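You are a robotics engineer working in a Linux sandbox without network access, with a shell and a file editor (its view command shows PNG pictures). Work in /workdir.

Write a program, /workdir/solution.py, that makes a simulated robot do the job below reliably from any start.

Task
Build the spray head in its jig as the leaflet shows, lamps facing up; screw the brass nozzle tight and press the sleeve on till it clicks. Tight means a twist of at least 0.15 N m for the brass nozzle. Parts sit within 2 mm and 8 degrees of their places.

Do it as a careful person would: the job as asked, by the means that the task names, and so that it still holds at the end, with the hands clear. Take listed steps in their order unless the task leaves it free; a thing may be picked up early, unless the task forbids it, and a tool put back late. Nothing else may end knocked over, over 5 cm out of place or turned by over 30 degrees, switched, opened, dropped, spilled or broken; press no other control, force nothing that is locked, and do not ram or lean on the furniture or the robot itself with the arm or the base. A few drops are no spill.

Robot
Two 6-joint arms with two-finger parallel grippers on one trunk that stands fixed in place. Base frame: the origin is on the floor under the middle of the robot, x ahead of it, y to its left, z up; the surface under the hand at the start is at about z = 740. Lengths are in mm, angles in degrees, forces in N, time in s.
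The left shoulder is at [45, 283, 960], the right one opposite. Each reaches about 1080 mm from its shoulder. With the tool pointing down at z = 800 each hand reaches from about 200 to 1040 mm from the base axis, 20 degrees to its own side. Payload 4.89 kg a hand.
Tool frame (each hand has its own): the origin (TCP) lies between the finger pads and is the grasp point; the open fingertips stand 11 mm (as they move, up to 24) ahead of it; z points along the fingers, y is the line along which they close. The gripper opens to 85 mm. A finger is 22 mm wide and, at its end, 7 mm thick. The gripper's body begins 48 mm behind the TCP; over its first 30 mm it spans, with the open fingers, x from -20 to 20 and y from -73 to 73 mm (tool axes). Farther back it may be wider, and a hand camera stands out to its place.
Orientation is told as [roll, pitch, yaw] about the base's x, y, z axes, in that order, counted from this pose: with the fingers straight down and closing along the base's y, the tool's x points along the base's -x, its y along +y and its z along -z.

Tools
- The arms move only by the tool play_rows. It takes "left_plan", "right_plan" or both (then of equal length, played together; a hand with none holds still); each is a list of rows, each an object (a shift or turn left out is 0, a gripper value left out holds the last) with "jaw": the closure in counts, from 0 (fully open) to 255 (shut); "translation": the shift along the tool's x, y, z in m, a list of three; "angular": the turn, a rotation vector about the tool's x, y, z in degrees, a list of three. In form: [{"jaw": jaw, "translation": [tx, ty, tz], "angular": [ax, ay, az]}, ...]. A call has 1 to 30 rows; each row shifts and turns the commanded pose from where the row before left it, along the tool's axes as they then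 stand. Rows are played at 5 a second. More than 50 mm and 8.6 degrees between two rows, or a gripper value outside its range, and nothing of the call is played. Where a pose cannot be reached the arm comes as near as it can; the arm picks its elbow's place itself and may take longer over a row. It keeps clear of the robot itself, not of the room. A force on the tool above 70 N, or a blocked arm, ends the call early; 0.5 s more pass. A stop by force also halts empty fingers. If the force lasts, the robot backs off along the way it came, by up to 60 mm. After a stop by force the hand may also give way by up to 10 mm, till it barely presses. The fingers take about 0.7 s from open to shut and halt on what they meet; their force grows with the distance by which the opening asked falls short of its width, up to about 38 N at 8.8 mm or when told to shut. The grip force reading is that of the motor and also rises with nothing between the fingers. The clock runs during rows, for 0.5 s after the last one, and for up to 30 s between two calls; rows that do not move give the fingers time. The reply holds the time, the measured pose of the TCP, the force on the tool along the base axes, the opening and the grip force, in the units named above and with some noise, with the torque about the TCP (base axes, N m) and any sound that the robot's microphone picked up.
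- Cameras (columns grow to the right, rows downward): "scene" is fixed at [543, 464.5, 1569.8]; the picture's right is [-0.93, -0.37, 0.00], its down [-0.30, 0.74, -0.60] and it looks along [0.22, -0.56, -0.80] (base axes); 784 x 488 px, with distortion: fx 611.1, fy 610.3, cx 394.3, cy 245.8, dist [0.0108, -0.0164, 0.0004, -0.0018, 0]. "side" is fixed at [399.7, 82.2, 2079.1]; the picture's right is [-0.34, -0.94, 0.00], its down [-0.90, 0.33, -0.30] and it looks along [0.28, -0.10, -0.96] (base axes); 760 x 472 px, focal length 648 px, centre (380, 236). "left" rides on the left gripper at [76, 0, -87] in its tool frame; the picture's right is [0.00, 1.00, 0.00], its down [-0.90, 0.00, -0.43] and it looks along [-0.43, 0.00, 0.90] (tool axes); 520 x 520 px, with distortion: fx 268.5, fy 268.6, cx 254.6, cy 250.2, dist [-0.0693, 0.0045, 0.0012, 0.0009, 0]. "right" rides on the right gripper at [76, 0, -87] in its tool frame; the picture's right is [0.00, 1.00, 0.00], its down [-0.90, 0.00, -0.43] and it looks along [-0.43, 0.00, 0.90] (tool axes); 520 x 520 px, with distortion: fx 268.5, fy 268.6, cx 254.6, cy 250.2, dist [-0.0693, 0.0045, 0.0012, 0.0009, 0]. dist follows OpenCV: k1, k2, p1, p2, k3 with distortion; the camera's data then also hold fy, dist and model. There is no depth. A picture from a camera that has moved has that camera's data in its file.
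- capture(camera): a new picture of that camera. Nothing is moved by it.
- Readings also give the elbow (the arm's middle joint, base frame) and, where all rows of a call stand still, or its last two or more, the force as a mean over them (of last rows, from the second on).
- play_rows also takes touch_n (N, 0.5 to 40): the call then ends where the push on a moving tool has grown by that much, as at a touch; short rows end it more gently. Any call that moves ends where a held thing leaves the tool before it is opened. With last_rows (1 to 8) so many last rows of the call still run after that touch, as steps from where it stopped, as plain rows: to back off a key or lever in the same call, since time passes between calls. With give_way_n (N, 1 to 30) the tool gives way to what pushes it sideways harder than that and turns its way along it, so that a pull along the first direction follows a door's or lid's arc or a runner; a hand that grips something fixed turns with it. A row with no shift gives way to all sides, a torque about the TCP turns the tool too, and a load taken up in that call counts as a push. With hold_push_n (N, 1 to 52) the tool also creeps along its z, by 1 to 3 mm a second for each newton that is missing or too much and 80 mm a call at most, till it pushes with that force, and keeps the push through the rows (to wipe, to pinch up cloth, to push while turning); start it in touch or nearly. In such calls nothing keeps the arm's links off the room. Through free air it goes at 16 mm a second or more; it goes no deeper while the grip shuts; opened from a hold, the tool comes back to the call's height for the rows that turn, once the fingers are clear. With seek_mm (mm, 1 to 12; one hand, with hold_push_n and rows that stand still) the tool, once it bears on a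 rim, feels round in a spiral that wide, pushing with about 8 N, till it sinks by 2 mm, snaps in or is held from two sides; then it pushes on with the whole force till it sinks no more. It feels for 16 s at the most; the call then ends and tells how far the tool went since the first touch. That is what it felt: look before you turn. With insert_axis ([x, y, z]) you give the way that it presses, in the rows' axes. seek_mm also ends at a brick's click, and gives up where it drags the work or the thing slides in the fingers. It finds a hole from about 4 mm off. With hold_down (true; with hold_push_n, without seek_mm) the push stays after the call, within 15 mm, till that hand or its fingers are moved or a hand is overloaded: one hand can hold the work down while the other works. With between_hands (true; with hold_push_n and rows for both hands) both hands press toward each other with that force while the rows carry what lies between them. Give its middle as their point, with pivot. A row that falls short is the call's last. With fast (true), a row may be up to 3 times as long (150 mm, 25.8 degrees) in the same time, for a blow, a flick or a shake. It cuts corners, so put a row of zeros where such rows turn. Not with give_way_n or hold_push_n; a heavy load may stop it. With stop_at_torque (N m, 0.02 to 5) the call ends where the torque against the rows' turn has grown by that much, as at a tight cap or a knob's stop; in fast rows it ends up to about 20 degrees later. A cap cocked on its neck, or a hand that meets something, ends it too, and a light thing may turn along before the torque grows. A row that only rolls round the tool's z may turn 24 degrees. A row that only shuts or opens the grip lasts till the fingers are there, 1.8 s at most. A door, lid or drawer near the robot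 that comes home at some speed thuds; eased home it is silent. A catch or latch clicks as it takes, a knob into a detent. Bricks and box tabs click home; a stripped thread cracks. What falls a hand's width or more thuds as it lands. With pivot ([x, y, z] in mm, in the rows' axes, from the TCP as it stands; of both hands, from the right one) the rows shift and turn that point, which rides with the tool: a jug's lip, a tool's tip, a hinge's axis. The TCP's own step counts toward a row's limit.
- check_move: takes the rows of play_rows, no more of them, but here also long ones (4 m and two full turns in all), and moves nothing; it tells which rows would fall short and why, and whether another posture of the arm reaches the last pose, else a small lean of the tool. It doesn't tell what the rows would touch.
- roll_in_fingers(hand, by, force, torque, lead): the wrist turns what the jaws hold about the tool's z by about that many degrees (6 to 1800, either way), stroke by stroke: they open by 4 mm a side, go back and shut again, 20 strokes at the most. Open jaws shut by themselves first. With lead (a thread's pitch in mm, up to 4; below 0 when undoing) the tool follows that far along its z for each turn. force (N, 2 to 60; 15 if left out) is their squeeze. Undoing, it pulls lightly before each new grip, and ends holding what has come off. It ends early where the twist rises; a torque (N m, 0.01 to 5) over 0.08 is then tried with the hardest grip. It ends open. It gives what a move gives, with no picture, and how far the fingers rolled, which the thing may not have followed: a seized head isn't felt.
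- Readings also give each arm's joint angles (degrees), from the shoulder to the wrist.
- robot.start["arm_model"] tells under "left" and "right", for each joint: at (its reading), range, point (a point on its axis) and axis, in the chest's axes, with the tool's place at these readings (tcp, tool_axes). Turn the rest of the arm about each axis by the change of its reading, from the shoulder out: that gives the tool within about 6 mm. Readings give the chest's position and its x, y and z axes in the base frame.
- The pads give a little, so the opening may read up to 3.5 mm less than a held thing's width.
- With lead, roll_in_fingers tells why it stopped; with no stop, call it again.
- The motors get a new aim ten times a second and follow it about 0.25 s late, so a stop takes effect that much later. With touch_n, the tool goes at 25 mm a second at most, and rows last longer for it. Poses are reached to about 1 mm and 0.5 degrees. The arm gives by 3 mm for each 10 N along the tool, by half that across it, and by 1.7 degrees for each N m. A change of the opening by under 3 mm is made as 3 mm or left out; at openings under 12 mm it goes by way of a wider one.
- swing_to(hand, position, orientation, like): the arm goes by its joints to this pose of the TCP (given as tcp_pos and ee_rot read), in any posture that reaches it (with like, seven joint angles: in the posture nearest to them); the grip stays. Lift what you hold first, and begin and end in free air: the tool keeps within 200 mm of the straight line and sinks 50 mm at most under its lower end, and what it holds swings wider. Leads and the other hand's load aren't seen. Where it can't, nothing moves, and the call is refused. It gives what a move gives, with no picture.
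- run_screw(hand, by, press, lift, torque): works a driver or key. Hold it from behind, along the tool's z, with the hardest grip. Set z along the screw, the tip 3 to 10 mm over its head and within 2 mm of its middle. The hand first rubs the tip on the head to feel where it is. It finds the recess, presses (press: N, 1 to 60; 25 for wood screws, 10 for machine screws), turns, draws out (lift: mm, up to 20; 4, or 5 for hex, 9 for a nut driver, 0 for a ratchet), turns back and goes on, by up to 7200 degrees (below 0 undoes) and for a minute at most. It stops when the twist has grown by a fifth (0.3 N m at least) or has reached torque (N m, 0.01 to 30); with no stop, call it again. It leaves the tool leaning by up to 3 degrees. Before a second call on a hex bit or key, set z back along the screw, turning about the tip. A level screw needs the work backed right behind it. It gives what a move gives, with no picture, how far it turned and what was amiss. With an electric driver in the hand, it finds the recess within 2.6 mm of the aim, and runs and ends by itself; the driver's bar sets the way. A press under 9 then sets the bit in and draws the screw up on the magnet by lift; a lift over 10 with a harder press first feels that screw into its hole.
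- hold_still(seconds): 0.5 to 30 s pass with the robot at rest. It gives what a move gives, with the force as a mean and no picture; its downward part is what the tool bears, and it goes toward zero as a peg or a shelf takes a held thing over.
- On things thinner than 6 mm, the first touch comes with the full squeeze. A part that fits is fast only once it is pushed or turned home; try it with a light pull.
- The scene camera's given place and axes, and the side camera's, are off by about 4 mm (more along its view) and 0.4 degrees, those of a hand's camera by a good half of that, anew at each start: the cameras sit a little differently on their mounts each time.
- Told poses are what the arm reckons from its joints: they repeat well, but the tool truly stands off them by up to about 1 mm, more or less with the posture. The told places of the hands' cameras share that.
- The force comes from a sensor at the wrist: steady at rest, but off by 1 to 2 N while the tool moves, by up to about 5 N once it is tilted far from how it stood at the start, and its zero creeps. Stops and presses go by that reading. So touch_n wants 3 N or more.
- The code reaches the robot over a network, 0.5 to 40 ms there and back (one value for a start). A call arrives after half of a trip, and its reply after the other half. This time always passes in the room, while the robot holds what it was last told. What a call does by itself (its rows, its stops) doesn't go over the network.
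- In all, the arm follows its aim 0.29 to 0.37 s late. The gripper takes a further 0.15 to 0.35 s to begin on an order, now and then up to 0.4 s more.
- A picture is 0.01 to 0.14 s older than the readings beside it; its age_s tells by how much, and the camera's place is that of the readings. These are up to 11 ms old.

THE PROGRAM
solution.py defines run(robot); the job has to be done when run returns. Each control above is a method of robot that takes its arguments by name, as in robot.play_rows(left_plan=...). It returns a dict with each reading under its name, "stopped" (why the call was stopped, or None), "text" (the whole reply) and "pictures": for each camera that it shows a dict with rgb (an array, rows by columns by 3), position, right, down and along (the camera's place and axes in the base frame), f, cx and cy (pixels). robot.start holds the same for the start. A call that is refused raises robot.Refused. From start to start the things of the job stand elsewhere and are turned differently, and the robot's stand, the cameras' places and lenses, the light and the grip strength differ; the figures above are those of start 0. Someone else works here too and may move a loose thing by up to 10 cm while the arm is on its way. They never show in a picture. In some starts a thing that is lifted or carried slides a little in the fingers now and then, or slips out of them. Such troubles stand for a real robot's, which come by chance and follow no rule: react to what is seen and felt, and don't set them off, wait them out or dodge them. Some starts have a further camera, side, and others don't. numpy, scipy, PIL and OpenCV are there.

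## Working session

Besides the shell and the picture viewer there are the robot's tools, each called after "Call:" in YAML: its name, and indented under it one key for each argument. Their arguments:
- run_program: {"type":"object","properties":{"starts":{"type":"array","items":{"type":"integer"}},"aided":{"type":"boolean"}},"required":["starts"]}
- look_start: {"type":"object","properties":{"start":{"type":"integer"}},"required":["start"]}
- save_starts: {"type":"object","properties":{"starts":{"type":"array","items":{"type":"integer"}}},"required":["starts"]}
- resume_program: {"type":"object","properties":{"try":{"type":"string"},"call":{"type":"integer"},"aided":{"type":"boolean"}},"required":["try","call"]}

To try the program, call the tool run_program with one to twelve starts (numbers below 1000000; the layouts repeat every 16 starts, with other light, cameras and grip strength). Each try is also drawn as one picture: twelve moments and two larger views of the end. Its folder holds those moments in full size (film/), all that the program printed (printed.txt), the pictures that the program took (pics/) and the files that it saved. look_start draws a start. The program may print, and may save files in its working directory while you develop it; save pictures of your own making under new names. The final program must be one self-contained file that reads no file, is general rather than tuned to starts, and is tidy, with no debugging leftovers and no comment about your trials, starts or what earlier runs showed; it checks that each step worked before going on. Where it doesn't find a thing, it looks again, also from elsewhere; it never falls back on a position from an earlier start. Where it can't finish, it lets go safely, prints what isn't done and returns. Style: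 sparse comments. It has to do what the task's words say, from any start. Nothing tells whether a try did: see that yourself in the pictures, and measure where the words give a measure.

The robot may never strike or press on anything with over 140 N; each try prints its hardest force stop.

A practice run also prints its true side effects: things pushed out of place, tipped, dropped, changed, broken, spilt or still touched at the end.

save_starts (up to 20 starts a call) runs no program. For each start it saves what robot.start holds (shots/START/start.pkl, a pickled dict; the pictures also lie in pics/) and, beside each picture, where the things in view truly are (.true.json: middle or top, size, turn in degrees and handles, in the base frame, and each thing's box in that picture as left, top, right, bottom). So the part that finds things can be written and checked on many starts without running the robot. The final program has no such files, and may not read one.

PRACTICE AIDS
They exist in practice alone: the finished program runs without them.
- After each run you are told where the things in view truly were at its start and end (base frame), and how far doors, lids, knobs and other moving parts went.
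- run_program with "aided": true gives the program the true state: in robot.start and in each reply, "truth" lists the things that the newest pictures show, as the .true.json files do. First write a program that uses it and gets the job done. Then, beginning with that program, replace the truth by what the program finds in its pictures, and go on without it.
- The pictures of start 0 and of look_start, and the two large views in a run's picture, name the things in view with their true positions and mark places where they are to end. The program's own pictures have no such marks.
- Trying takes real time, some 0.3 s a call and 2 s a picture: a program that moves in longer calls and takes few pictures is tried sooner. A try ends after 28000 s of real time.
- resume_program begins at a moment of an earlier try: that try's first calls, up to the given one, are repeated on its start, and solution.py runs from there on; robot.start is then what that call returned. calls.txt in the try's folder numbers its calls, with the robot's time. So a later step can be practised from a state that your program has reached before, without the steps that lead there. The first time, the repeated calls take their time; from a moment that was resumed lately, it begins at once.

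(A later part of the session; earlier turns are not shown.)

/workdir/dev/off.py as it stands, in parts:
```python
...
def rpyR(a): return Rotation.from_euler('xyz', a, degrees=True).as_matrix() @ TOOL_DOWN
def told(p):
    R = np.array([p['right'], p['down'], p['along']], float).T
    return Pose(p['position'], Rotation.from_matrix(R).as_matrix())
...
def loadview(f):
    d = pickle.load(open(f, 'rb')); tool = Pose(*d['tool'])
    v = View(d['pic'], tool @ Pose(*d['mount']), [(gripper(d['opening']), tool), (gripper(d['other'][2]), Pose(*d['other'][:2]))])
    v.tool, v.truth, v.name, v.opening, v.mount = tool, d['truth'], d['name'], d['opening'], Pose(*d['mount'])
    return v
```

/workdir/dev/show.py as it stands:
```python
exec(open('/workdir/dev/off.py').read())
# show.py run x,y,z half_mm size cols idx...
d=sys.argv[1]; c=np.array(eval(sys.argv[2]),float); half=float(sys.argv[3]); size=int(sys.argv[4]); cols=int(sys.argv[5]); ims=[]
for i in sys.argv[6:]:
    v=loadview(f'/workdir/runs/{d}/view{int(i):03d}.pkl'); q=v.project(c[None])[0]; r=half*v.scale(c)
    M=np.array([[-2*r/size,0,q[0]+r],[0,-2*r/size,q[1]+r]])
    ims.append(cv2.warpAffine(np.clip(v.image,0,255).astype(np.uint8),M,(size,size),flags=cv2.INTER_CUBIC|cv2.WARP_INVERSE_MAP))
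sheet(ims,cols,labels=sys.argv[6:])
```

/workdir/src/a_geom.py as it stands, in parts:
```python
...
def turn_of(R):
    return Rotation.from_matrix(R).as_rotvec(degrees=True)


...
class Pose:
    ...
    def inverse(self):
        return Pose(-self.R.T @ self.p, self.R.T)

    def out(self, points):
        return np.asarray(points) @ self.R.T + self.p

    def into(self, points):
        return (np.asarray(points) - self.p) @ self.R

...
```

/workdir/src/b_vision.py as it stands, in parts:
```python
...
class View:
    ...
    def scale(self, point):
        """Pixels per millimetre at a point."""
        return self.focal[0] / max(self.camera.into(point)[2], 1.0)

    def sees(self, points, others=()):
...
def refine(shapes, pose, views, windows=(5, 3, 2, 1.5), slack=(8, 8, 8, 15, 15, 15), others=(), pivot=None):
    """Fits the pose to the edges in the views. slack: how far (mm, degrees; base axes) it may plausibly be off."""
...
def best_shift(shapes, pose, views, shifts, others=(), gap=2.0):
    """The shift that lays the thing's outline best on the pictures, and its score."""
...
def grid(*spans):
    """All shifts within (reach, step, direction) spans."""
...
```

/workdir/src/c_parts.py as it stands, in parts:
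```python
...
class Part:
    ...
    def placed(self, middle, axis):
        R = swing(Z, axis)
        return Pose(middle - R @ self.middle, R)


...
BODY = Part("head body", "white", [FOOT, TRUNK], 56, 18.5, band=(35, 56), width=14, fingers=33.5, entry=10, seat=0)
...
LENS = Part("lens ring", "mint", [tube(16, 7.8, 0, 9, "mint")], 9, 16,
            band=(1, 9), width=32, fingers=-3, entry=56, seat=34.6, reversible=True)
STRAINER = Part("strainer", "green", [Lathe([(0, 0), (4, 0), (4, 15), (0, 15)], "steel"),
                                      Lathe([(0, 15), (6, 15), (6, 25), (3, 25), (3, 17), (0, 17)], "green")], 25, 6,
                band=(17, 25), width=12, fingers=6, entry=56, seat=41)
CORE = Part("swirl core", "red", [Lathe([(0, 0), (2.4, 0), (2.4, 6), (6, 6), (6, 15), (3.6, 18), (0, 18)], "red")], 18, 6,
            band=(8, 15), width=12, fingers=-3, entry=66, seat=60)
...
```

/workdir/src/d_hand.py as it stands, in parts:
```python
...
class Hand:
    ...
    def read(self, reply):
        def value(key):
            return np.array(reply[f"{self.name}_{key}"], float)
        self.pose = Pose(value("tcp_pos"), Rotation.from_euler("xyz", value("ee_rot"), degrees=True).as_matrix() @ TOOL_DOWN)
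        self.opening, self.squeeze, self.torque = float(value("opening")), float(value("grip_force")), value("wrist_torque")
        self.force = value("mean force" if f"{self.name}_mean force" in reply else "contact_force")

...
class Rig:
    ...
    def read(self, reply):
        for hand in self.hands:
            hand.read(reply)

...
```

```bash
cd /workdir; cat runs/009_start0/trace.txt | grep -v capture | grep -v 'l n2 .*o22' | cut -c1-400
```

```text
1 t267.5 hold_still {'seconds': 0.5} 
2 t269.6 play_rows  l n7 [831.3, -6.5, 882.2] [0.0, 0.0, -20.2] F[-0.2, -0.1, 0.3] T[0.02, -0.03, -0.01] o36.7 g0.2
3 t272.2 play_rows {'touch_n': 6} l n10 [831.4, -6.6, 841.3] [0.0, -0.1, -20.2] F[-0.1, -0.8, 0.8] T[0.13, -0.02, -0.01] o36.7 g0.1
4 t336.4 roll_in_fingers {'hand': 'left', 'by': 1800, 'force': 15, 'torque': 0.25, 'lead': 1.5} l n0 [832.4, -6.7, 838.3] [0.3, 0.7, -170.2] F[-0.7, -0.6, 0.5] T[0.13, -0.09, 0.0] o34.7 g0.0 EXTRA {'fingers rolled': 1050.0, 'strokes': 7}
   # {'name': 'brass nozzle', 'centre': [833.0, -5.0, 818.0], 'size': [23.0, 23.0, 42.0], 'yaw': -172.0, 'tilt': 0, 'foot_top_z': [797.0, 839.0]}
6 t341.0 play_rows  l n19 [832.2, -6.1, 837.9] [0.2, 0.0, -20.2] F[-0.1, 0.3, 0.5] T[-0.05, 0.01, 0.02] o34.7 g0.0
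7 t342.8 play_rows  l n3 [832.2, -6.2, 837.9] [0.2, 0.0, -20.3] F[-0.2, 0.0, 0.6] T[-0.04, 0.01, 0.03] o22.8 g37.7
   # twist [(np.float64(-21.2), 0.03), (np.float64(-22.2), 0.03), (np.float64(-23.1), 0.04), (np.float64(-24.1), 0.02), (np.float64(-25.1), 0.03)]
13 t349.4 play_rows  l n2 [832.1, -6.4, 837.9] [0.3, 0.0, -25.1] F[-0.6, -0.1, -0.2] T[0.0, -0.08, 0.01] o36.0 g0.1
14 t350.6 play_rows  l n3 [832.4, -6.6, 888.4] [0.3, -0.1, -25.1] F[-0.8, 0.0, 0.3] T[-0.02, -0.1, -0.01] o36.0 g0.1
15 t354.3 play_rows  l n14 [471.4, 401.7, 980.1] [-0.1, 0.1, -0.2] F[0.1, -0.4, -0.1] T[0.06, 0.02, 0.01] o84.7 g0.1
16 t356.1 play_rows  r n6 [597.8, -428.7, 855.4] [-0.1, -19.9, -8.9] F[-1.8, 1.0, 0.1] T[-0.13, -0.25, -0.02] o85.3 g0.0
18 t357.7 play_rows  r n4 [617.0, -310.0, 854.6] [-0.2, -19.9, -8.9] F[-1.4, 0.2, 0.0] T[-0.02, -0.2, 0.01] o85.3 g0.0
   # inspect head sleeve 0.6 0.92 [ 628.67 -371.42  759.31] [-0.85  0.52  0.  ] [630.0, -372.0, 759.0]
   # grips 10 [np.float64(1.2), np.float64(3.2), np.float64(3.2), np.float64(4.8)]
20 t363.7 play_rows  r n13 [667.4, -394.7, 794.5] [0.3, 45.0, -31.1] F[0.3, -1.3, 1.2] T[0.07, -0.09, -0.08] o53.0 g0.0
   # pregrasp right 1.19 35 0.63 0.95 [ 0.63 -0.18  0.  ] [630.0, -372.0, 759.0]
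22 t366.4 play_rows {'touch_n': 6} r n9 [646.7, -381.8, 769.9] [0.3, 44.9, -31.1] F[1.2, -1.1, 1.7] T[0.01, -0.03, -0.02] o53.0 g0.0
23 t368.6 play_rows  r n2 [646.7, -382.0, 770.0] [0.1, 45.0, -31.2] F[0.3, -0.9, 1.8] T[0.0, -0.13, -0.04] o36.7 g37.2
   # gripped 36.7 37.2 -0.01
24 t370.0 play_rows  r n4 [646.6, -382.0, 799.9] [0.1, 45.0, -31.2] F[0.2, -0.8, 0.9] T[0.03, -0.08, -0.06] o36.7 g37.1
25 t375.2 play_rows  r n21 [820.0, -7.0, 897.2] [-0.1, -45.0, 19.5] F[-2.8, 0.8, 0.7] T[-0.1, -0.23, -0.14] o36.7 g37.2
26 t378.6 play_rows  l n13 [796.0, 66.5, 844.3] [-0.1, -34.8, -65.5] F[0.5, -1.5, 1.5] T[0.29, 0.12, 0.0] o84.7 g0.1
   #   align 4 0.54 0.92 49 [ 0.42 -1.45  1.03]
   #   align 5 0.5 0.96 52 [-0.4  -0.73  0.94]
   #   held 0.4 0.75 134 off [-2.13  0.98 -0.34] [-0.34  0.4  -3.38] rel [-2.37  0.77 98.68] [0.01 0.01 1.  ]
29 t382.5 play_rows {'touch_n': 6} r n13 [822.0, -9.0, 846.0] [-0.1, -45.5, 19.5] F[-2.5, 0.3, -0.2] T[-0.02, -0.28, -0.08] o36.7 g37.3
   #   align 6 0.53 0.96 52 [ 0.29 -1.47  1.1 ]
   #   align 7 0.45 0.9 52 [-0.51 -0.29  1.33]
   #   held 0.48 0.82 171 off [-0.29  0.1   0.31] [ 0.05 -0.08 -2.85] rel [-0.48 -0.2  47.77] [0. 0. 1.]
32 t387.0 play_rows {'touch_n': 6} r n16 [822.9, -8.9, 820.9] [-0.1, -45.6, 19.5] F[-3.0, 0.1, 4.5] T[-0.04, -0.22, -0.08] o36.7 g37.3
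   #   inserted 22.68 21 [-3.   0.1  4.5]
33 t388.8 play_rows  r n2 [822.9, -8.9, 821.1] [-0.1, -45.5, 19.5] F[-2.2, 0.3, 0.0] T[-0.02, -0.25, -0.08] o50.0 g0.0
34 t390.5 play_rows  r n5 [785.3, -22.5, 856.4] [-0.1, -45.5, 19.5] F[-2.0, 1.0, 0.0] T[-0.1, -0.22, -0.16] o50.0 g0.0
   #   align 8 0.59 1.0 30 [-0.26 -1.73  1.37]
   #   align 9 0.6 1.0 28 [-0.33 -0.6   1.02]
   #   seated 0.45 0.93 198 [ 0.39 -0.01 22.6 ] [ 0. -0.  1.] {'name': 'head sleeve', 'centre': [833.0, -5.0, 801.0], 'size': [38.0, 38.0, 52.0], 'yaw': -104.0, 'tilt': 180, 'foot_top_z': [775.0, 827.0]}
37 t394.4 play_rows  l n13 [470.0, 400.6, 978.9] [-0.3, 0.1, -0.1] F[-0.6, -0.7, 0.7] T[0.12, -0.06, 0.0] o84.7 g0.1
38 t397.7 play_rows  r n13 [471.8, -401.7, 977.2] [0.1, -0.2, 0.3] F[-0.2, 0.8, -0.1] T[-0.09, -0.04, -0.01] o84.7 g0.0
39 t401.2 play_rows  l n14 [832.3, -5.9, 875.4] [0.0, 0.0, -20.0] F[-0.2, -0.2, 0.1] T[0.03, -0.04, 0.01] o27.9 g0.1
40 t404.4 play_rows  r n13 [798.2, -74.8, 859.4] [0.3, -34.7, 64.7] F[-2.0, -0.1, 0.7] T[-0.05, -0.22, -0.13] o84.7 g0.0
41 t407.1 play_rows {'touch_n': 5} l n10 [830.9, -6.4, 851.1] [0.0, 0.0, -20.1] F[-0.7, -0.1, 2.0] T[0.03, -0.1, -0.01] o27.9 g0.2 STOP stopped in row 10 (left hand): touch EXTRA {'stopped in row 10 (left hand)': "the force on the tool changed by as much as was asked; the commanded pose now lies on the row's line, as far along as the tool got"}
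   # {'name': 'head sleeve', 'centre': [833.0, -5.0, 801.0], 'size': [38.0, 38.0, 52.0], 'yaw': -104.0, 'tilt': 180, 'foot_top_z': [775.0, 827.0]}
44 t409.6 play_rows {'hold_push_n': 10} l n8 [831.7, -6.9, 850.7] [0.0, -0.2, -20.1] F[-1.6, 0.5, 9.7] T[0.02, -0.06, 0.01] o27.9 g0.0
   # {'name': 'head sleeve', 'centre': [834.0, -5.0, 801.0], 'size': [38.0, 38.0, 52.0], 'yaw': -104.0, 'tilt': 180, 'foot_top_z': [775.0, 827.0]}
46 t411.9 play_rows {'hold_push_n': 20} l n8 [831.7, -6.8, 850.2] [0.0, -0.5, -20.1] F[-1.9, 0.5, 19.1] T[0.03, -0.01, 0.02] o28.6 g1.7
   # {'name': 'head sleeve', 'centre': [834.0, -6.0, 801.0], 'size': [38.0, 38.0, 52.0], 'yaw': -104.0, 'tilt': 180, 'foot_top_z': [775.0, 827.0]}
48 t414.9 play_rows {'hold_push_n': 30} l n8 [831.8, -6.8, 849.2] [-0.2, -0.5, -19.8] F[-2.7, 1.2, 29.3] T[0.18, 0.23, 0.05] o24.8 g3.4 EXTRA {'heard': 'snap'}
   # {'name': 'head sleeve', 'centre': [833.0, -6.0, 800.0], 'size': [38.0, 38.0, 52.0], 'yaw': -103.0, 'tilt': 180, 'foot_top_z': [774.0, 826.0]}
50 t417.2 play_rows {'hold_push_n': 40} l n8 [831.8, -7.2, 849.0] [0.1, -0.5, -20.1] F[-4.1, 2.0, 40.8] T[0.14, 0.35, 0.08] o25.2 g4.9
   # {'name': 'head sleeve', 'centre': [834.0, -6.0, 800.0], 'size': [38.0, 38.0, 52.0], 'yaw': -104.0, 'tilt': 180, 'foot_top_z': [774.0, 826.0]}
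52 t418.6 play_rows  l n3 [831.3, -7.0, 849.3] [0.1, -0.7, -20.1] F[-2.0, 0.5, 24.1] T[0.11, 0.15, 0.06] o24.1 g1.8
53 t420.6 play_rows  l n2 [831.3, -6.9, 849.7] [0.1, -0.5, -20.0] F[0.3, 0.1, 0.4] T[-0.01, 0.06, 0.02] o36.0 g0.1
   # {'name': 'head sleeve', 'centre': [833.0, -5.0, 800.0], 'size': [38.0, 38.0, 52.0], 'yaw': -103.0, 'tilt': 180, 'foot_top_z': [774.0, 826.0]}
55 t421.7 play_rows {'touch_n': 5} l n2 [831.6, -6.9, 848.3] [0.1, -0.3, -20.0] F[-0.4, 0.3, 1.4] T[0.02, -0.03, 0.02] o36.0 g0.0 STOP stopped in row 2 (left hand): touch EXTRA {'stopped in row 2 (left hand)': "the force on the tool changed by as much as was asked; the commanded pose now lies on the row's line, as far along as the tool got"}
56 t423.7 play_rows  l n3 [831.6, -7.0, 849.8] [-0.1, -0.3, -20.0] F[-0.6, -0.9, 4.4] T[0.07, 0.03, 0.02] o22.4 g38.1
   # twist [(np.float64(-22.0), 0.02), (np.float64(-24.1), 0.03), (np.float64(-26.0), 0.07), (np.float64(-27.8), 0.05), (np.float64(-30.0), 0.08), (np.float64(-31.9), 0.05), (np.float64(-33.8), 0.08), (np.float64(-35.9), 0.09), (np.float64(-37.8), 0.09), (np.float64(-39.6), 0.09), (np.float64(-41.7), 0.1), (np.float64(-43.7), 0.15), (np.float64(-45.6), 0.16), (np.float64(-47.5), 0.2)]
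71 t440.4 play_rows  l n2 [831.4, -6.4, 850.0] [0.0, -0.4, -47.3] F[-0.4, -0.2, 0.6] T[0.04, -0.05, 0.02] o35.7 g0.1
72 t441.9 play_rows  l n4 [831.8, -7.4, 888.1] [0.0, -0.4, -47.8] F[-0.3, -0.3, -0.3] T[0.04, -0.04, 0.01] o35.7 g0.0
   # {'name': 'brass nozzle', 'centre': [833.0, -5.0, 818.0], 'size': [23.0, 23.0, 42.0], 'yaw': 153.0, 'tilt': 0, 'foot_top_z': [797.0, 839.0]}
```

```bash
cd /workdir; cat > /tmp/t.py <<'EOF'
exec(open('/workdir/dev/off.py').read())
rows=[]; res=[]
for k in range(16):
    d=glob.glob(f'/workdir/runs/00[56]_start{k}')[0]
    s=pickle.load(open(f'/workdir/shots/{k}/start.pkl','rb'))
    for i in (2,3):
        v=loadview(f'{d}/view00{i}.pkl'); h=v.name
        t=Pose(s[h+'_tcp_pos'],rpyR(s[h+'_ee_rot'])).inverse()@told(s['pictures'][h])
        tip=np.array([0,0,10.5]); e=t.out(v.mount.into(tip))-tip
        rows.append(np.r_[v.mount.p-t.p, turn_of(v.mount.R@t.R.T), e])
        for p in (BODY,LENS,STRAINER,CORE):
            tr=v.truth[p.name]
            if tr['tilt']!=0: continue
            pose=p.placed(np.array(tr['centre'],float),Z)
            if v.sees(pose.out(p.skin)).mean()<0.99 or v.scale(pose.p)<0.62: continue
            _,n=best_shift(p.round,pose,[v],grid((6,1,X),(6,1,Y)))
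            f=refine(p.round,n,[v],(2,1.5,1.5),(4,4,.01,.01,.01,.01))
            if f.share>0.7: res.append(np.r_[k,i,(f.pose.p-pose.p)[:2],(pose.p-v.camera.p)[:2]])
rows=np.array(rows); print('mean',rows.mean(0),'\nsd  ',rows.std(0)); print(t.p)
res=np.array(res); print(len(res),res[:,2:4].mean(0),res[:,2:4].std(0))
for i in (2,3): m=res[:,1]==i; print(i,res[m,2:4].mean(0))
A=np.c_[np.ones(len(res)),res[:,4:6]/100]; print(np.linalg.lstsq(A,res[:,2:4],rcond=None)[0])
EOF
python3 /tmp/t.py; python3 dev/show.py 009_start0 "(833,-6,805)" 50 380 4 6 7 10 11 12 13 14 15
```

```text
mean [ 0.39 -0.13 -0.05 -0.02 -0.01  0.01 -0.38  0.11  0.06] 
sd   [1.71 1.51 2.72 0.08 0.02 0.11 1.72 1.52 2.73]
[ 76.95  -0.3  -87.47]
63 [-1.12 -0.84] [1.1  1.31]
2 [-1.18 -1.11]
3 [-1.02 -0.38]
[[-1.79 -0.9 ]
 [ 0.47 -0.03]
 [-0.01  0.3 ]]
```

View /tmp/b.png

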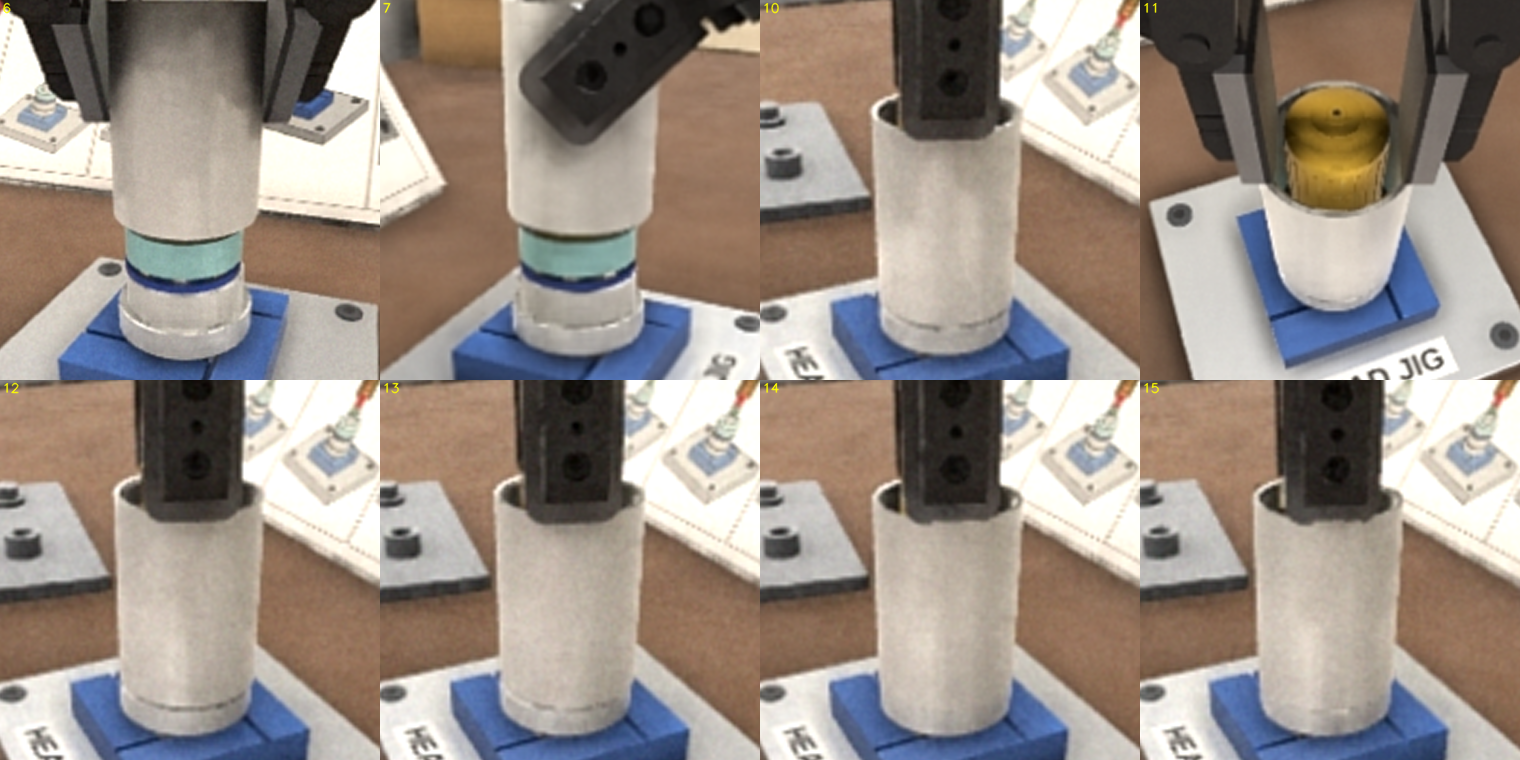

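```bash
cd /workdir; ls; ls dev runs; wc -l src/*.py; cat src/a_geom.py src/b_vision.py
```

```text
dev
pics
runs
shots
solution.py
src
start0
dev:
build.sh
e1.py
e2.py
e3.py
e4.py
e5.py
e6.py
hook.py
lib0.py
mont.py
off.py
resume.sh
show.py

runs:
002_start0
003_start0
004_start0
005_start0
005_start1
005_start2
005_start3
005_start4
005_start5
005_start6
005_start7
006_start10
006_start11
006_start12
006_start13
006_start14
006_start15
006_start8
006_start9
007_start0
007_start7
008_start0
009_start0
  213 src/a_geom.py
  241 src/b_vision.py
   74 src/c_parts.py
  133 src/d_hand.py
   93 src/e_survey.py
  103 src/f_grip.py
  305 src/g_job.py
 1162 total
"""Builds the spray head in its jig. Millimetres and degrees, base frame unless told otherwise."""
from collections import namedtuple
from functools import lru_cache
from itertools import product

import cv2
import numpy as np
from scipy.spatial.transform import Rotation

TABLE = 740.0
X, Y, Z = np.eye(3)
TOOL_DOWN = np.diag([-1.0, 1.0, -1.0])


class Trouble(Exception):
    """A step did not work; looking again and repeating it may help."""


# ---------------------------------------------------------------- geometry

def norm(v):
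    return np.linalg.norm(v, axis=-1)


def unit(v):
    v = np.asarray(v, float)
    return v / np.maximum(norm(v), 1e-9)[..., None]


def turn(rotvec):
    return Rotation.from_rotvec(rotvec, degrees=True).as_matrix()


def turn_of(R):
    return Rotation.from_matrix(R).as_rotvec(degrees=True)


def angle(a, b):
    return float(np.degrees(np.arccos(np.clip(unit(a) @ unit(b), -1, 1))))


def swing(a, b):
    """The shortest rotation that takes direction a to direction b."""
    axis = np.cross(a, b)
    if norm(axis) < 1e-6:
        axis = np.cross(a, X if abs(a[0]) < 0.9 else Y)
    return turn(unit(axis) * angle(a, b))


def wrap(a, period=360.0):
    return (a + period / 2) % period - period / 2


def heading(v):
    return float(np.degrees(np.arctan2(v[1], v[0])))


def level(yaw):
    return turn(Z * yaw)[:, 0]


def at_height(p, z):
    return np.array([p[0], p[1], z], float)


def tool_axes(yaw, pitch=0.0):
    """Fingers down; a negative pitch swings them towards the heading and lowers the camera."""
    return turn(Z * yaw) @ turn(Y * pitch) @ TOOL_DOWN


class Pose:
    def __init__(self, p, R=np.eye(3)):
        self.p, self.R = np.array(p, float), np.array(R, float)

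    def __matmul__(self, other):
        return Pose(self.p + self.R @ other.p, self.R @ other.R)

    def inverse(self):
        return Pose(-self.R.T @ self.p, self.R.T)

    def out(self, points):
        return np.asarray(points) @ self.R.T + self.p

    def into(self, points):
        return (np.asarray(points) - self.p) @ self.R

    def moved(self, shift):
        return Pose(self.p + shift, self.R)

    @property
    def axis(self):
        return self.R[:, 2]


# ---------------------------------------------------------------- shapes

Edges = namedtuple("Edges", "point tangent face_a face_b colour")


class Box:
    def __init__(self, low, high, colour="dark", yaw=0.0):
        low, high = np.minimum(low, high), np.maximum(low, high)
        self.frame = Pose((0, 0, 0), turn(Z * yaw)) @ Pose((low + high) / 2)
        self.half, self.colour = (high - low) / 2, colour
        rows = []
        for i in range(3):
            e, a, b = np.roll(np.eye(3), -i, axis=0)
            count = int(np.clip(self.half[i], 2, 16))
            for s in ((np.arange(count) + 0.5) / count * 1.8 - 0.9):
                for fa, fb in ((a, b), (a, -b), (-a, b), (-a, -b)):
                    rows.append(((s * e + fa + fb) * self.half, e, fa, fb))
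        point, *directions = np.array(rows).transpose(1, 0, 2)
        self.fixed = Edges(self.frame.out(point), *(d @ self.frame.R.T for d in directions),
                           np.full(len(point), colour))

    def edges(self, eye):
        return self.fixed

    def hides(self, points, eye, margin):
        start = self.frame.into(points)
        ray = self.frame.into(eye) - start
        ray[np.abs(ray) < 1e-9] = 1e-9
        a, b = (-self.half - margin - start) / ray, (self.half + margin - start) / ray
        near, far = np.minimum(a, b).max(1), np.maximum(a, b).min(1)
        return (near < far) & (far > 0) & (near < 1)

    def distance(self, points):
        return norm(np.maximum(np.abs(self.frame.into(points)) - self.half, 0))


class Lathe:
    """A turned solid: a closed (radius, height) outline, running up the outside and down the bore."""
    CELL = 0.1

    def __init__(self, outline, colour, z=0.0):
        self.outline = np.array(outline, float) + (0, z)
        self.colour = colour
        along = unit(np.roll(self.outline, -1, axis=0) - self.outline)
        self.normals = np.c_[along[:, 1], -along[:, 0]]
        self.low, self.high = self.outline[:, 1].min(), self.outline[:, 1].max()
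        self.radius = self.outline[:, 0].max()
        rims = []
        for i, (r, h) in enumerate(self.outline):
            if r > 0 and along[i - 1, 0] * along[i, 1] - along[i - 1, 1] * along[i, 0] > 0.05:
                t = np.linspace(0, 2 * np.pi, int(np.clip(4 * r, 16, 48)), endpoint=False)
                radial = np.c_[np.cos(t), np.sin(t), 0 * t]
                rims.append([radial * r + Z * h, np.cross(Z, radial)]
                            + [radial * n[0] + Z * n[1] for n in (self.normals[i - 1], self.normals[i])])
        self.rims = [np.concatenate(column) for column in zip(*rims)]
        cells = np.round((self.outline - (0, self.low - 2)) / self.CELL).astype(np.int32)
        solid = np.zeros((cells[:, 1].max() + 21, cells[:, 0].max() + 21), np.uint8)
        cv2.fillPoly(solid, [cells], 1)
        self.depth = (cv2.distanceTransform(solid, cv2.DIST_L2, 3)
                      - cv2.distanceTransform(1 - solid, cv2.DIST_L2, 3)) * self.CELL

    def edges(self, eye):
        columns = [[c] for c in self.rims]
        away, towards = np.hypot(eye[0], eye[1]), np.arctan2(eye[1], eye[0])
        for a, b, n in zip(self.outline, np.roll(self.outline, -1, axis=0), self.normals):
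            if n[0] < 0.1:
                continue
            cosine = (n @ a - n[1] * eye[2]) / (n[0] * away + 1e-9)
            if abs(cosine) >= 1:
                continue
            count = int(np.clip(norm(b - a) / 1.3, 1, 20))
            rh = a + (b - a) * ((np.arange(count) + 0.5) / count)[:, None]
            for t in towards + np.arccos(cosine) * np.array([-1, 1]):
                radial = np.array([np.cos(t), np.sin(t), 0])
                face = radial * n[0] + Z * n[1]
                sight = unit(eye - radial * a[0] - Z * a[1])
                columns[0].append(rh[:, :1] * radial + rh[:, 1:] * Z)
                for column, v in zip(columns[1:], (Z * n[0] - radial * n[1], face + 0.3 * sight, face - 0.3 * sight)):
                    column.append(np.tile(v, (count, 1)))
        columns = [np.concatenate(c) for c in columns]
        return Edges(*columns, np.full(len(columns[0]), self.colour))

    def hides(self, points, eye, margin):
        ray = unit(eye - points)
        reach = np.hypot(self.radius, (self.high - self.low) / 2) + 1
        nearest = ((Z * (self.low + self.high) / 2 - points) * ray).sum(1)
        steps = np.maximum(nearest[:, None] + np.arange(-reach, reach, 1.0), 0.4)
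        q = points[:, None] + ray[:, None] * steps[..., None]
        col = np.minimum(np.hypot(q[..., 0], q[..., 1]) / self.CELL, self.depth.shape[1] - 1)
        row = np.clip((q[..., 2] - self.low + 2) / self.CELL, 0, self.depth.shape[0] - 1)
        return (self.depth[(row + 0.5).astype(int), (col + 0.5).astype(int)] > -margin).any(1)

    def distance(self, points):
        radial = np.maximum(np.hypot(points[:, 0], points[:, 1]) - self.radius, 0)
        return np.hypot(radial, np.maximum(np.maximum(self.low - points[:, 2], points[:, 2] - self.high), 0))


def tube(outer, inner, low, high, colour):
    return Lathe([(inner, low), (outer, low), (outer, high), (inner, high)], colour)


def fingertip(opening):
    """How far the fingertips stand ahead of the TCP."""
    return float(np.interp(opening, (0, 9, 15, 25, 35, 45, 65, 75, 85.3),
                           (24.3, 24.5, 24.4, 24.0, 23.1, 21.8, 17.8, 14.8, 11.0)))


def pads(opening):
    tip, half = fingertip(opening), opening / 2
    return [Box((-11, s * half, tip - 37), (11, s * (half + 7), tip)) for s in (-1, 1)]


def gripper(opening):
    tip, half = fingertip(opening), opening / 2
    shapes = pads(opening) + [Box((-20, -half - 42, -80), (20, half + 42, -48)), Box((-42, -42, -170), (42, 42, -72))]
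    for s in (-1, 1):
        shapes += [Box((-8, s * (half + 7), tip - 37), (8, s * (half + 13), tip - 6)),
                   Box((-14, s * (half + 3), -52), (14, s * (half + 30), tip - 33))]
    return shapes


# ---------------------------------------------------------------- pictures

TABLE_COLOUR = np.array([140.0, 107.0, 84.0])


def ramp(x, low, high):
    return np.clip((x - low) / (high - low), 0, 1)


def chroma(image):
    log = np.log(image + 8)
    return log[..., 0] - log[..., 1], log[..., 2] - log[..., 1], image[..., 1]


COLOURS = {
    "red": lambda u, v, g: ramp(u + 0.6 * np.minimum(v, 0.1), 0.28, 0.48),
    "green": lambda u, v, g: ramp(-u, 0.08, 0.26) * ramp(-v, 0.10, 0.24),
    "mint": lambda u, v, g: ramp(-u, 0.05, 0.13) * ramp(-v - 0.6 * u, -0.02, 0.05) * ramp(v, -0.24, -0.16) * ramp(g, 40, 60),
    "gold": lambda u, v, g: ramp(-v - u, 0.14, 0.36) * ramp(u, -0.06, 0.04),
    "blue": lambda u, v, g: ramp(v, 0.14, 0.32),
    "white": lambda u, v, g: ramp(u - v, 0.40, 0.26) * ramp(np.abs(u + v), 0.20, 0.10) * ramp(u - v, -0.16, -0.08) * ramp(g, 55, 85),
    "steel": lambda u, v, g: ramp(u - v, 0.44, 0.32) * ramp(np.abs(u + v), 0.24, 0.14) * ramp(g, 160, 120),
    "dark": lambda u, v, g: ramp(u - v, 0.44, 0.30) * ramp(g, 150, 110),
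}


def sample(image, at):
    flat = at.reshape(-1, 2).astype(np.float32)
    padded = np.pad(flat, ((0, -len(flat) % 1000), (0, 0))).reshape(-1, 1000, 2)
    values = cv2.remap(image, padded, None, cv2.INTER_LINEAR, borderMode=cv2.BORDER_REPLICATE)
    return values.reshape(-1, *image.shape[2:])[:len(flat)].reshape(*at.shape[:-1], *image.shape[2:])


class View:
    """A picture, colour-balanced on the table top, with its camera and the grippers that stand in its way."""

    def __init__(self, picture, camera, blockers=()):
        self.camera, self.blockers = camera, list(blockers)
        self.focal = np.array([picture["f"], picture.get("fy", picture["f"])], float)
        self.centre = np.array([picture["cx"], picture["cy"]], float)
        self.dist = np.array(picture.get("dist", np.zeros(5)), float)
        raw = np.asarray(picture["rgb"], np.float32)
        self.size = np.array(raw.shape[1::-1])
        few = cv2.blur(raw, (5, 5))[::4, ::4]
        u, v, g = chroma(few)
        brown = (u > 0.12) & (u < 0.38) & (v < -0.10) & (v > -0.36) & (g > 45)
        gain = TABLE_COLOUR / np.median(few[brown], axis=0) if brown.sum() > 300 else np.ones(3)
        self.clipped = raw.min(2) > 243
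        self.image = (raw * gain).astype(np.float32)
        self.image[self.clipped] = self.image[self.clipped].mean(1, keepdims=True)
        self.chroma = chroma(cv2.GaussianBlur(self.image, (0, 0), 0.6))
        self.layers = {}

    def layer(self, colour):
        """The picture with a fourth channel: how much each pixel looks like that colour."""
        if colour not in self.layers:
            self.layers[colour] = np.dstack([self.image, COLOURS[colour](*self.chroma)]).astype(np.float32)
        return self.layers[colour]

    def project(self, points):
        q = self.camera.into(points)
        xy = np.clip(q[..., :2] / np.maximum(q[..., 2:], 1e-3), -1.6, 1.6)
        x, y = xy[..., 0], xy[..., 1]
        k1, k2, p1, p2, k3 = self.dist
        r2 = x * x + y * y
        bend = np.stack([2 * p1 * x * y + p2 * (r2 + 2 * x * x), p1 * (r2 + 2 * y * y) + 2 * p2 * x * y], -1)
        return (xy * (1 + r2 * (k1 + r2 * (k2 + r2 * k3)))[..., None] + bend) * self.focal + self.centre

    def on_level(self, pixels, z):
        """Where the rays through these pixels meet the height z."""
        flat = (np.asarray(pixels, float).reshape(-1, 1, 2) - self.centre) / self.focal
        xy = cv2.undistortPoints(flat, np.eye(3), self.dist).reshape(-1, 2)
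        ray = np.c_[xy, np.ones(len(xy))] @ self.camera.R.T
        points = self.camera.p + ray * ((z - self.camera.p[2]) / np.minimum(ray[:, 2], -0.02))[:, None]
        return points.reshape(*np.shape(pixels)[:-1], 3)

    def scale(self, point):
        """Pixels per millimetre at a point."""
        return self.focal[0] / max(self.camera.into(point)[2], 1.0)

    def sees(self, points, others=()):
        pixels = self.project(points)
        seen = ((pixels > 4) & (pixels < self.size - 5)).all(1) & (self.camera.into(points)[:, 2] > 10)
        for shapes, pose in [*self.blockers, *others]:
            local, eye = pose.into(points), pose.into(self.camera.p)
            for shape in shapes:
                seen &= ~shape.hides(local, eye, 0.7)
        return seen


# ---------------------------------------------------------------- fitting shapes to edges

Trace = namedtuple("Trace", "point pixel normal outline colour")
Fit = namedtuple("Fit", "pose score share count")


def trace(shapes, pose, view, others=()):
    """The edges that a thing at this pose would show, with normals that point off the thing."""
    eye = pose.into(view.camera.p)
    e = Edges(*(np.concatenate(c) for c in zip(*(s.edges(eye) for s in shapes))))
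    sight = unit(eye - e.point)
    a, b = (sight * e.face_a).sum(1), (sight * e.face_b).sum(1)
    keep = np.flatnonzero(np.maximum(a, b) > 0)
    for shape in shapes:
        keep = keep[~shape.hides(e.point[keep], eye, -0.18)]
    keep = keep[view.sees(pose.out(e.point[keep]), others)]
    e = Edges(*(c[keep] for c in e))
    pixel = view.project(pose.out(e.point))
    tangent = unit(view.project(pose.out(e.point + 0.1 * e.tangent)) - pixel)
    normal = tangent[:, ::-1] * (1, -1)
    outward = view.project(pose.out(e.point + 0.1 * (e.face_a + e.face_b))) - pixel
    normal *= np.where((normal * outward).sum(1) < 0, -1, 1)[:, None]
    return Trace(e.point, pixel, normal, np.minimum(a, b)[keep] <= 0, e.colour)


def read_across(view, t, pixels):
    values = np.zeros((*pixels.shape[:-1], 4), np.float32)
    for colour in set(t.colour):
        pick = t.colour == colour
        values[pick] = sample(view.layer(colour), pixels[pick])
    return values


def evidence(inner, outer, outline):
    """How much the colours on two sides speak for an edge of the thing between them (0 to 1)."""
    step = norm(inner[..., :3] - outer[..., :3])
    step = step / (step + 14 + 0.1 * np.minimum(inner[..., 1], outer[..., 1]))
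    mine, beyond = inner[..., 3], outer[..., 3]
    return step * np.where(outline, (0.1 + 0.9 * mine) * (1 - 0.55 * beyond), 0.1 + 0.4 * np.maximum(mine, beyond))


def nearest_edges(view, t, window):
    """For each traced point: the offset in pixels to the best edge across it, and that edge's weight."""
    reach = int(2 * window) + 5
    offsets = np.arange(-reach, reach + 1) * 0.5
    v = read_across(view, t, t.pixel[:, None] + t.normal[:, None] * offsets[:, None])
    slope = norm(v[:, 2:, :3] - v[:, :-2, :3])
    slope = (slope[:, :-2] + 2 * slope[:, 1:-1] + slope[:, 2:])[:, 1:-1]
    before, here, after = slope[:, :-2], slope[:, 1:-1], slope[:, 2:]
    offsets = offsets[4:-4]
    weight = evidence(v[:, :-8], v[:, 8:], t.outline[:, None]) * ((here >= before) & (here > after))
    weight *= here / (here + 25)
    best = np.argmax(weight * np.exp(-0.5 * (offsets / (0.7 * window)) ** 2), axis=1)
    before, here, after, weight = (c[np.arange(len(best)), best] for c in (before, here, after, weight))
    fine = np.clip(0.5 * (before - after) / np.minimum(before - 2 * here + after, -1e-6), -0.5, 0.5)
    return offsets[best] + 0.5 * fine, weight


def refine(shapes, pose, views, windows=(5, 3, 2, 1.5), slack=(8, 8, 8, 15, 15, 15), others=(), pivot=None):
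    """Fits the pose to the edges in the views. slack: how far (mm, degrees; base axes) it may plausibly be off."""
    start, slack = pose, np.array(slack, float)
    pivot = np.zeros(3) if pivot is None else pivot
    for window in windows:
        matches = []
        for view in views:
            t = trace(shapes, pose, view, others)
            if len(t.point):
                offset, weight = nearest_edges(view, t, window)
                matches.append((view, t, t.pixel + t.normal * offset[:, None], weight))
        if not matches:
            return Fit(start, 0.0, 0.0, 0)
        weight = np.concatenate([m[3] for m in matches])
        for _ in range(3):
            middle, rows, errors = pose.out(pivot), [], []
            for view, t, goal, _ in matches:
                points = pose.out(t.point)
                pixel = view.project(points)
                slope = np.stack([((view.project(points + 0.1 * e) - pixel) * t.normal).sum(1) * 10 for e in (X, Y, Z)], 1)
                rows.append(np.c_[slope, np.radians(np.cross(points - middle, slope))])
                errors.append(((goal - pixel) * t.normal).sum(1))
            J, error = np.concatenate(rows), np.concatenate(errors)
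            w = 6 * weight / (1 + (error / (0.3 * window)) ** 2)
            drift = np.r_[middle - start.out(pivot), turn_of(pose.R @ start.R.T)]
            step = np.linalg.solve(J.T @ (J * w[:, None]) + np.diag(slack ** -2), J.T @ (w * error) - drift / slack ** 2)
            R = turn(step[3:]) @ pose.R
            pose = Pose(middle + step[:3] - R @ pivot, R)
    outline = np.concatenate([m[1].outline for m in matches])
    support = weight * np.exp(-0.5 * (error / 0.7) ** 2)
    return Fit(pose, float(support.sum() / (outline.sum() + 0.4 * (~outline).sum() + 8)),
               float((support[outline] > 0.06).sum() / max(outline.sum(), 1)), int(outline.sum()))


def best_shift(shapes, pose, views, shifts, others=(), gap=2.0):
    """The shift that lays the thing's outline best on the pictures, and its score."""
    total, count = np.zeros(len(shifts)), 8
    for view in views:
        t = trace(shapes, pose, view, others)
        keep = np.flatnonzero(t.outline)
        t = Trace(*(c[keep[::1 + len(keep) // 70]] for c in t))
        if len(t.point):
            points = pose.out(t.point)
            slope = np.stack([view.project(points + e) - t.pixel for e in (X, Y, Z)], 1)
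            pixels = t.pixel[:, None] + shifts @ slope
            across = gap * t.normal[:, None]
            total += evidence(read_across(view, t, pixels - across), read_across(view, t, pixels + across), True).sum(0)
            count += len(t.point)
    best = int(np.argmax(total))
    return total[best] / count, pose.moved(shifts[best])


def grid(*spans):
    """All shifts within (reach, step, direction) spans."""
    shifts = np.zeros((1, 3))
    for reach, step, direction in spans:
        line = np.arange(-int(reach / step), int(reach / step) + 1)[:, None] * step * np.asarray(direction)
        shifts = (shifts[:, None] + line).reshape(-1, 3)
    return shifts


class Fingertips:
    """The clean outline of the open fingertips, as the hand's own camera sees it."""

    def __init__(self, half=42.65, tip=10.5, width=9.7, thick=8.4):
        rows = []
        for s in (-1, 1):
            for k in np.linspace(0.1, 0.9, 8):
                rows += [((width * (2 * k - 1), s * half, tip), X, -s * Y, Z),
                         ((-width, s * half, tip - 25 * k), Z, -s * Y, -X),
                         ((width, s * (half + thick * k), tip), Y, X, Z),
                         ((width, s * (half + thick), tip - 12 * k), Z, X, s * Y)]
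        self.fixed = Edges(*np.array(rows, float).transpose(1, 0, 2), np.full(len(rows), "dark"))

    def edges(self, eye):
        return self.fixed

    def hides(self, points, eye, margin):
        return np.zeros(len(points), bool)


def calibrate_mount(picture, told):
    """Where the camera sits on the hand, from a picture of its fully open fingers."""
    view, shapes = View(picture, told), [Fingertips()]
    along = unit(Z * 10 - told.p)
    across = grid((7, 0.7, np.cross(Y, along)), (7, 0.7, Y))
    tries = [best_shift(shapes, Pose(along * k), [view], across) for k in np.arange(-12, 12.1, 1.5)]
    fits = [refine(shapes, pose, [view], (3, 2, 1.5, 1.5), (4, 4, 4, 0.15, 0.15, 0.15))
            for _, pose in sorted(tries, key=lambda t: -t[0])[:3]]
    best = max(fits, key=lambda f: f.score)
    return best.pose.inverse() @ told, best
```

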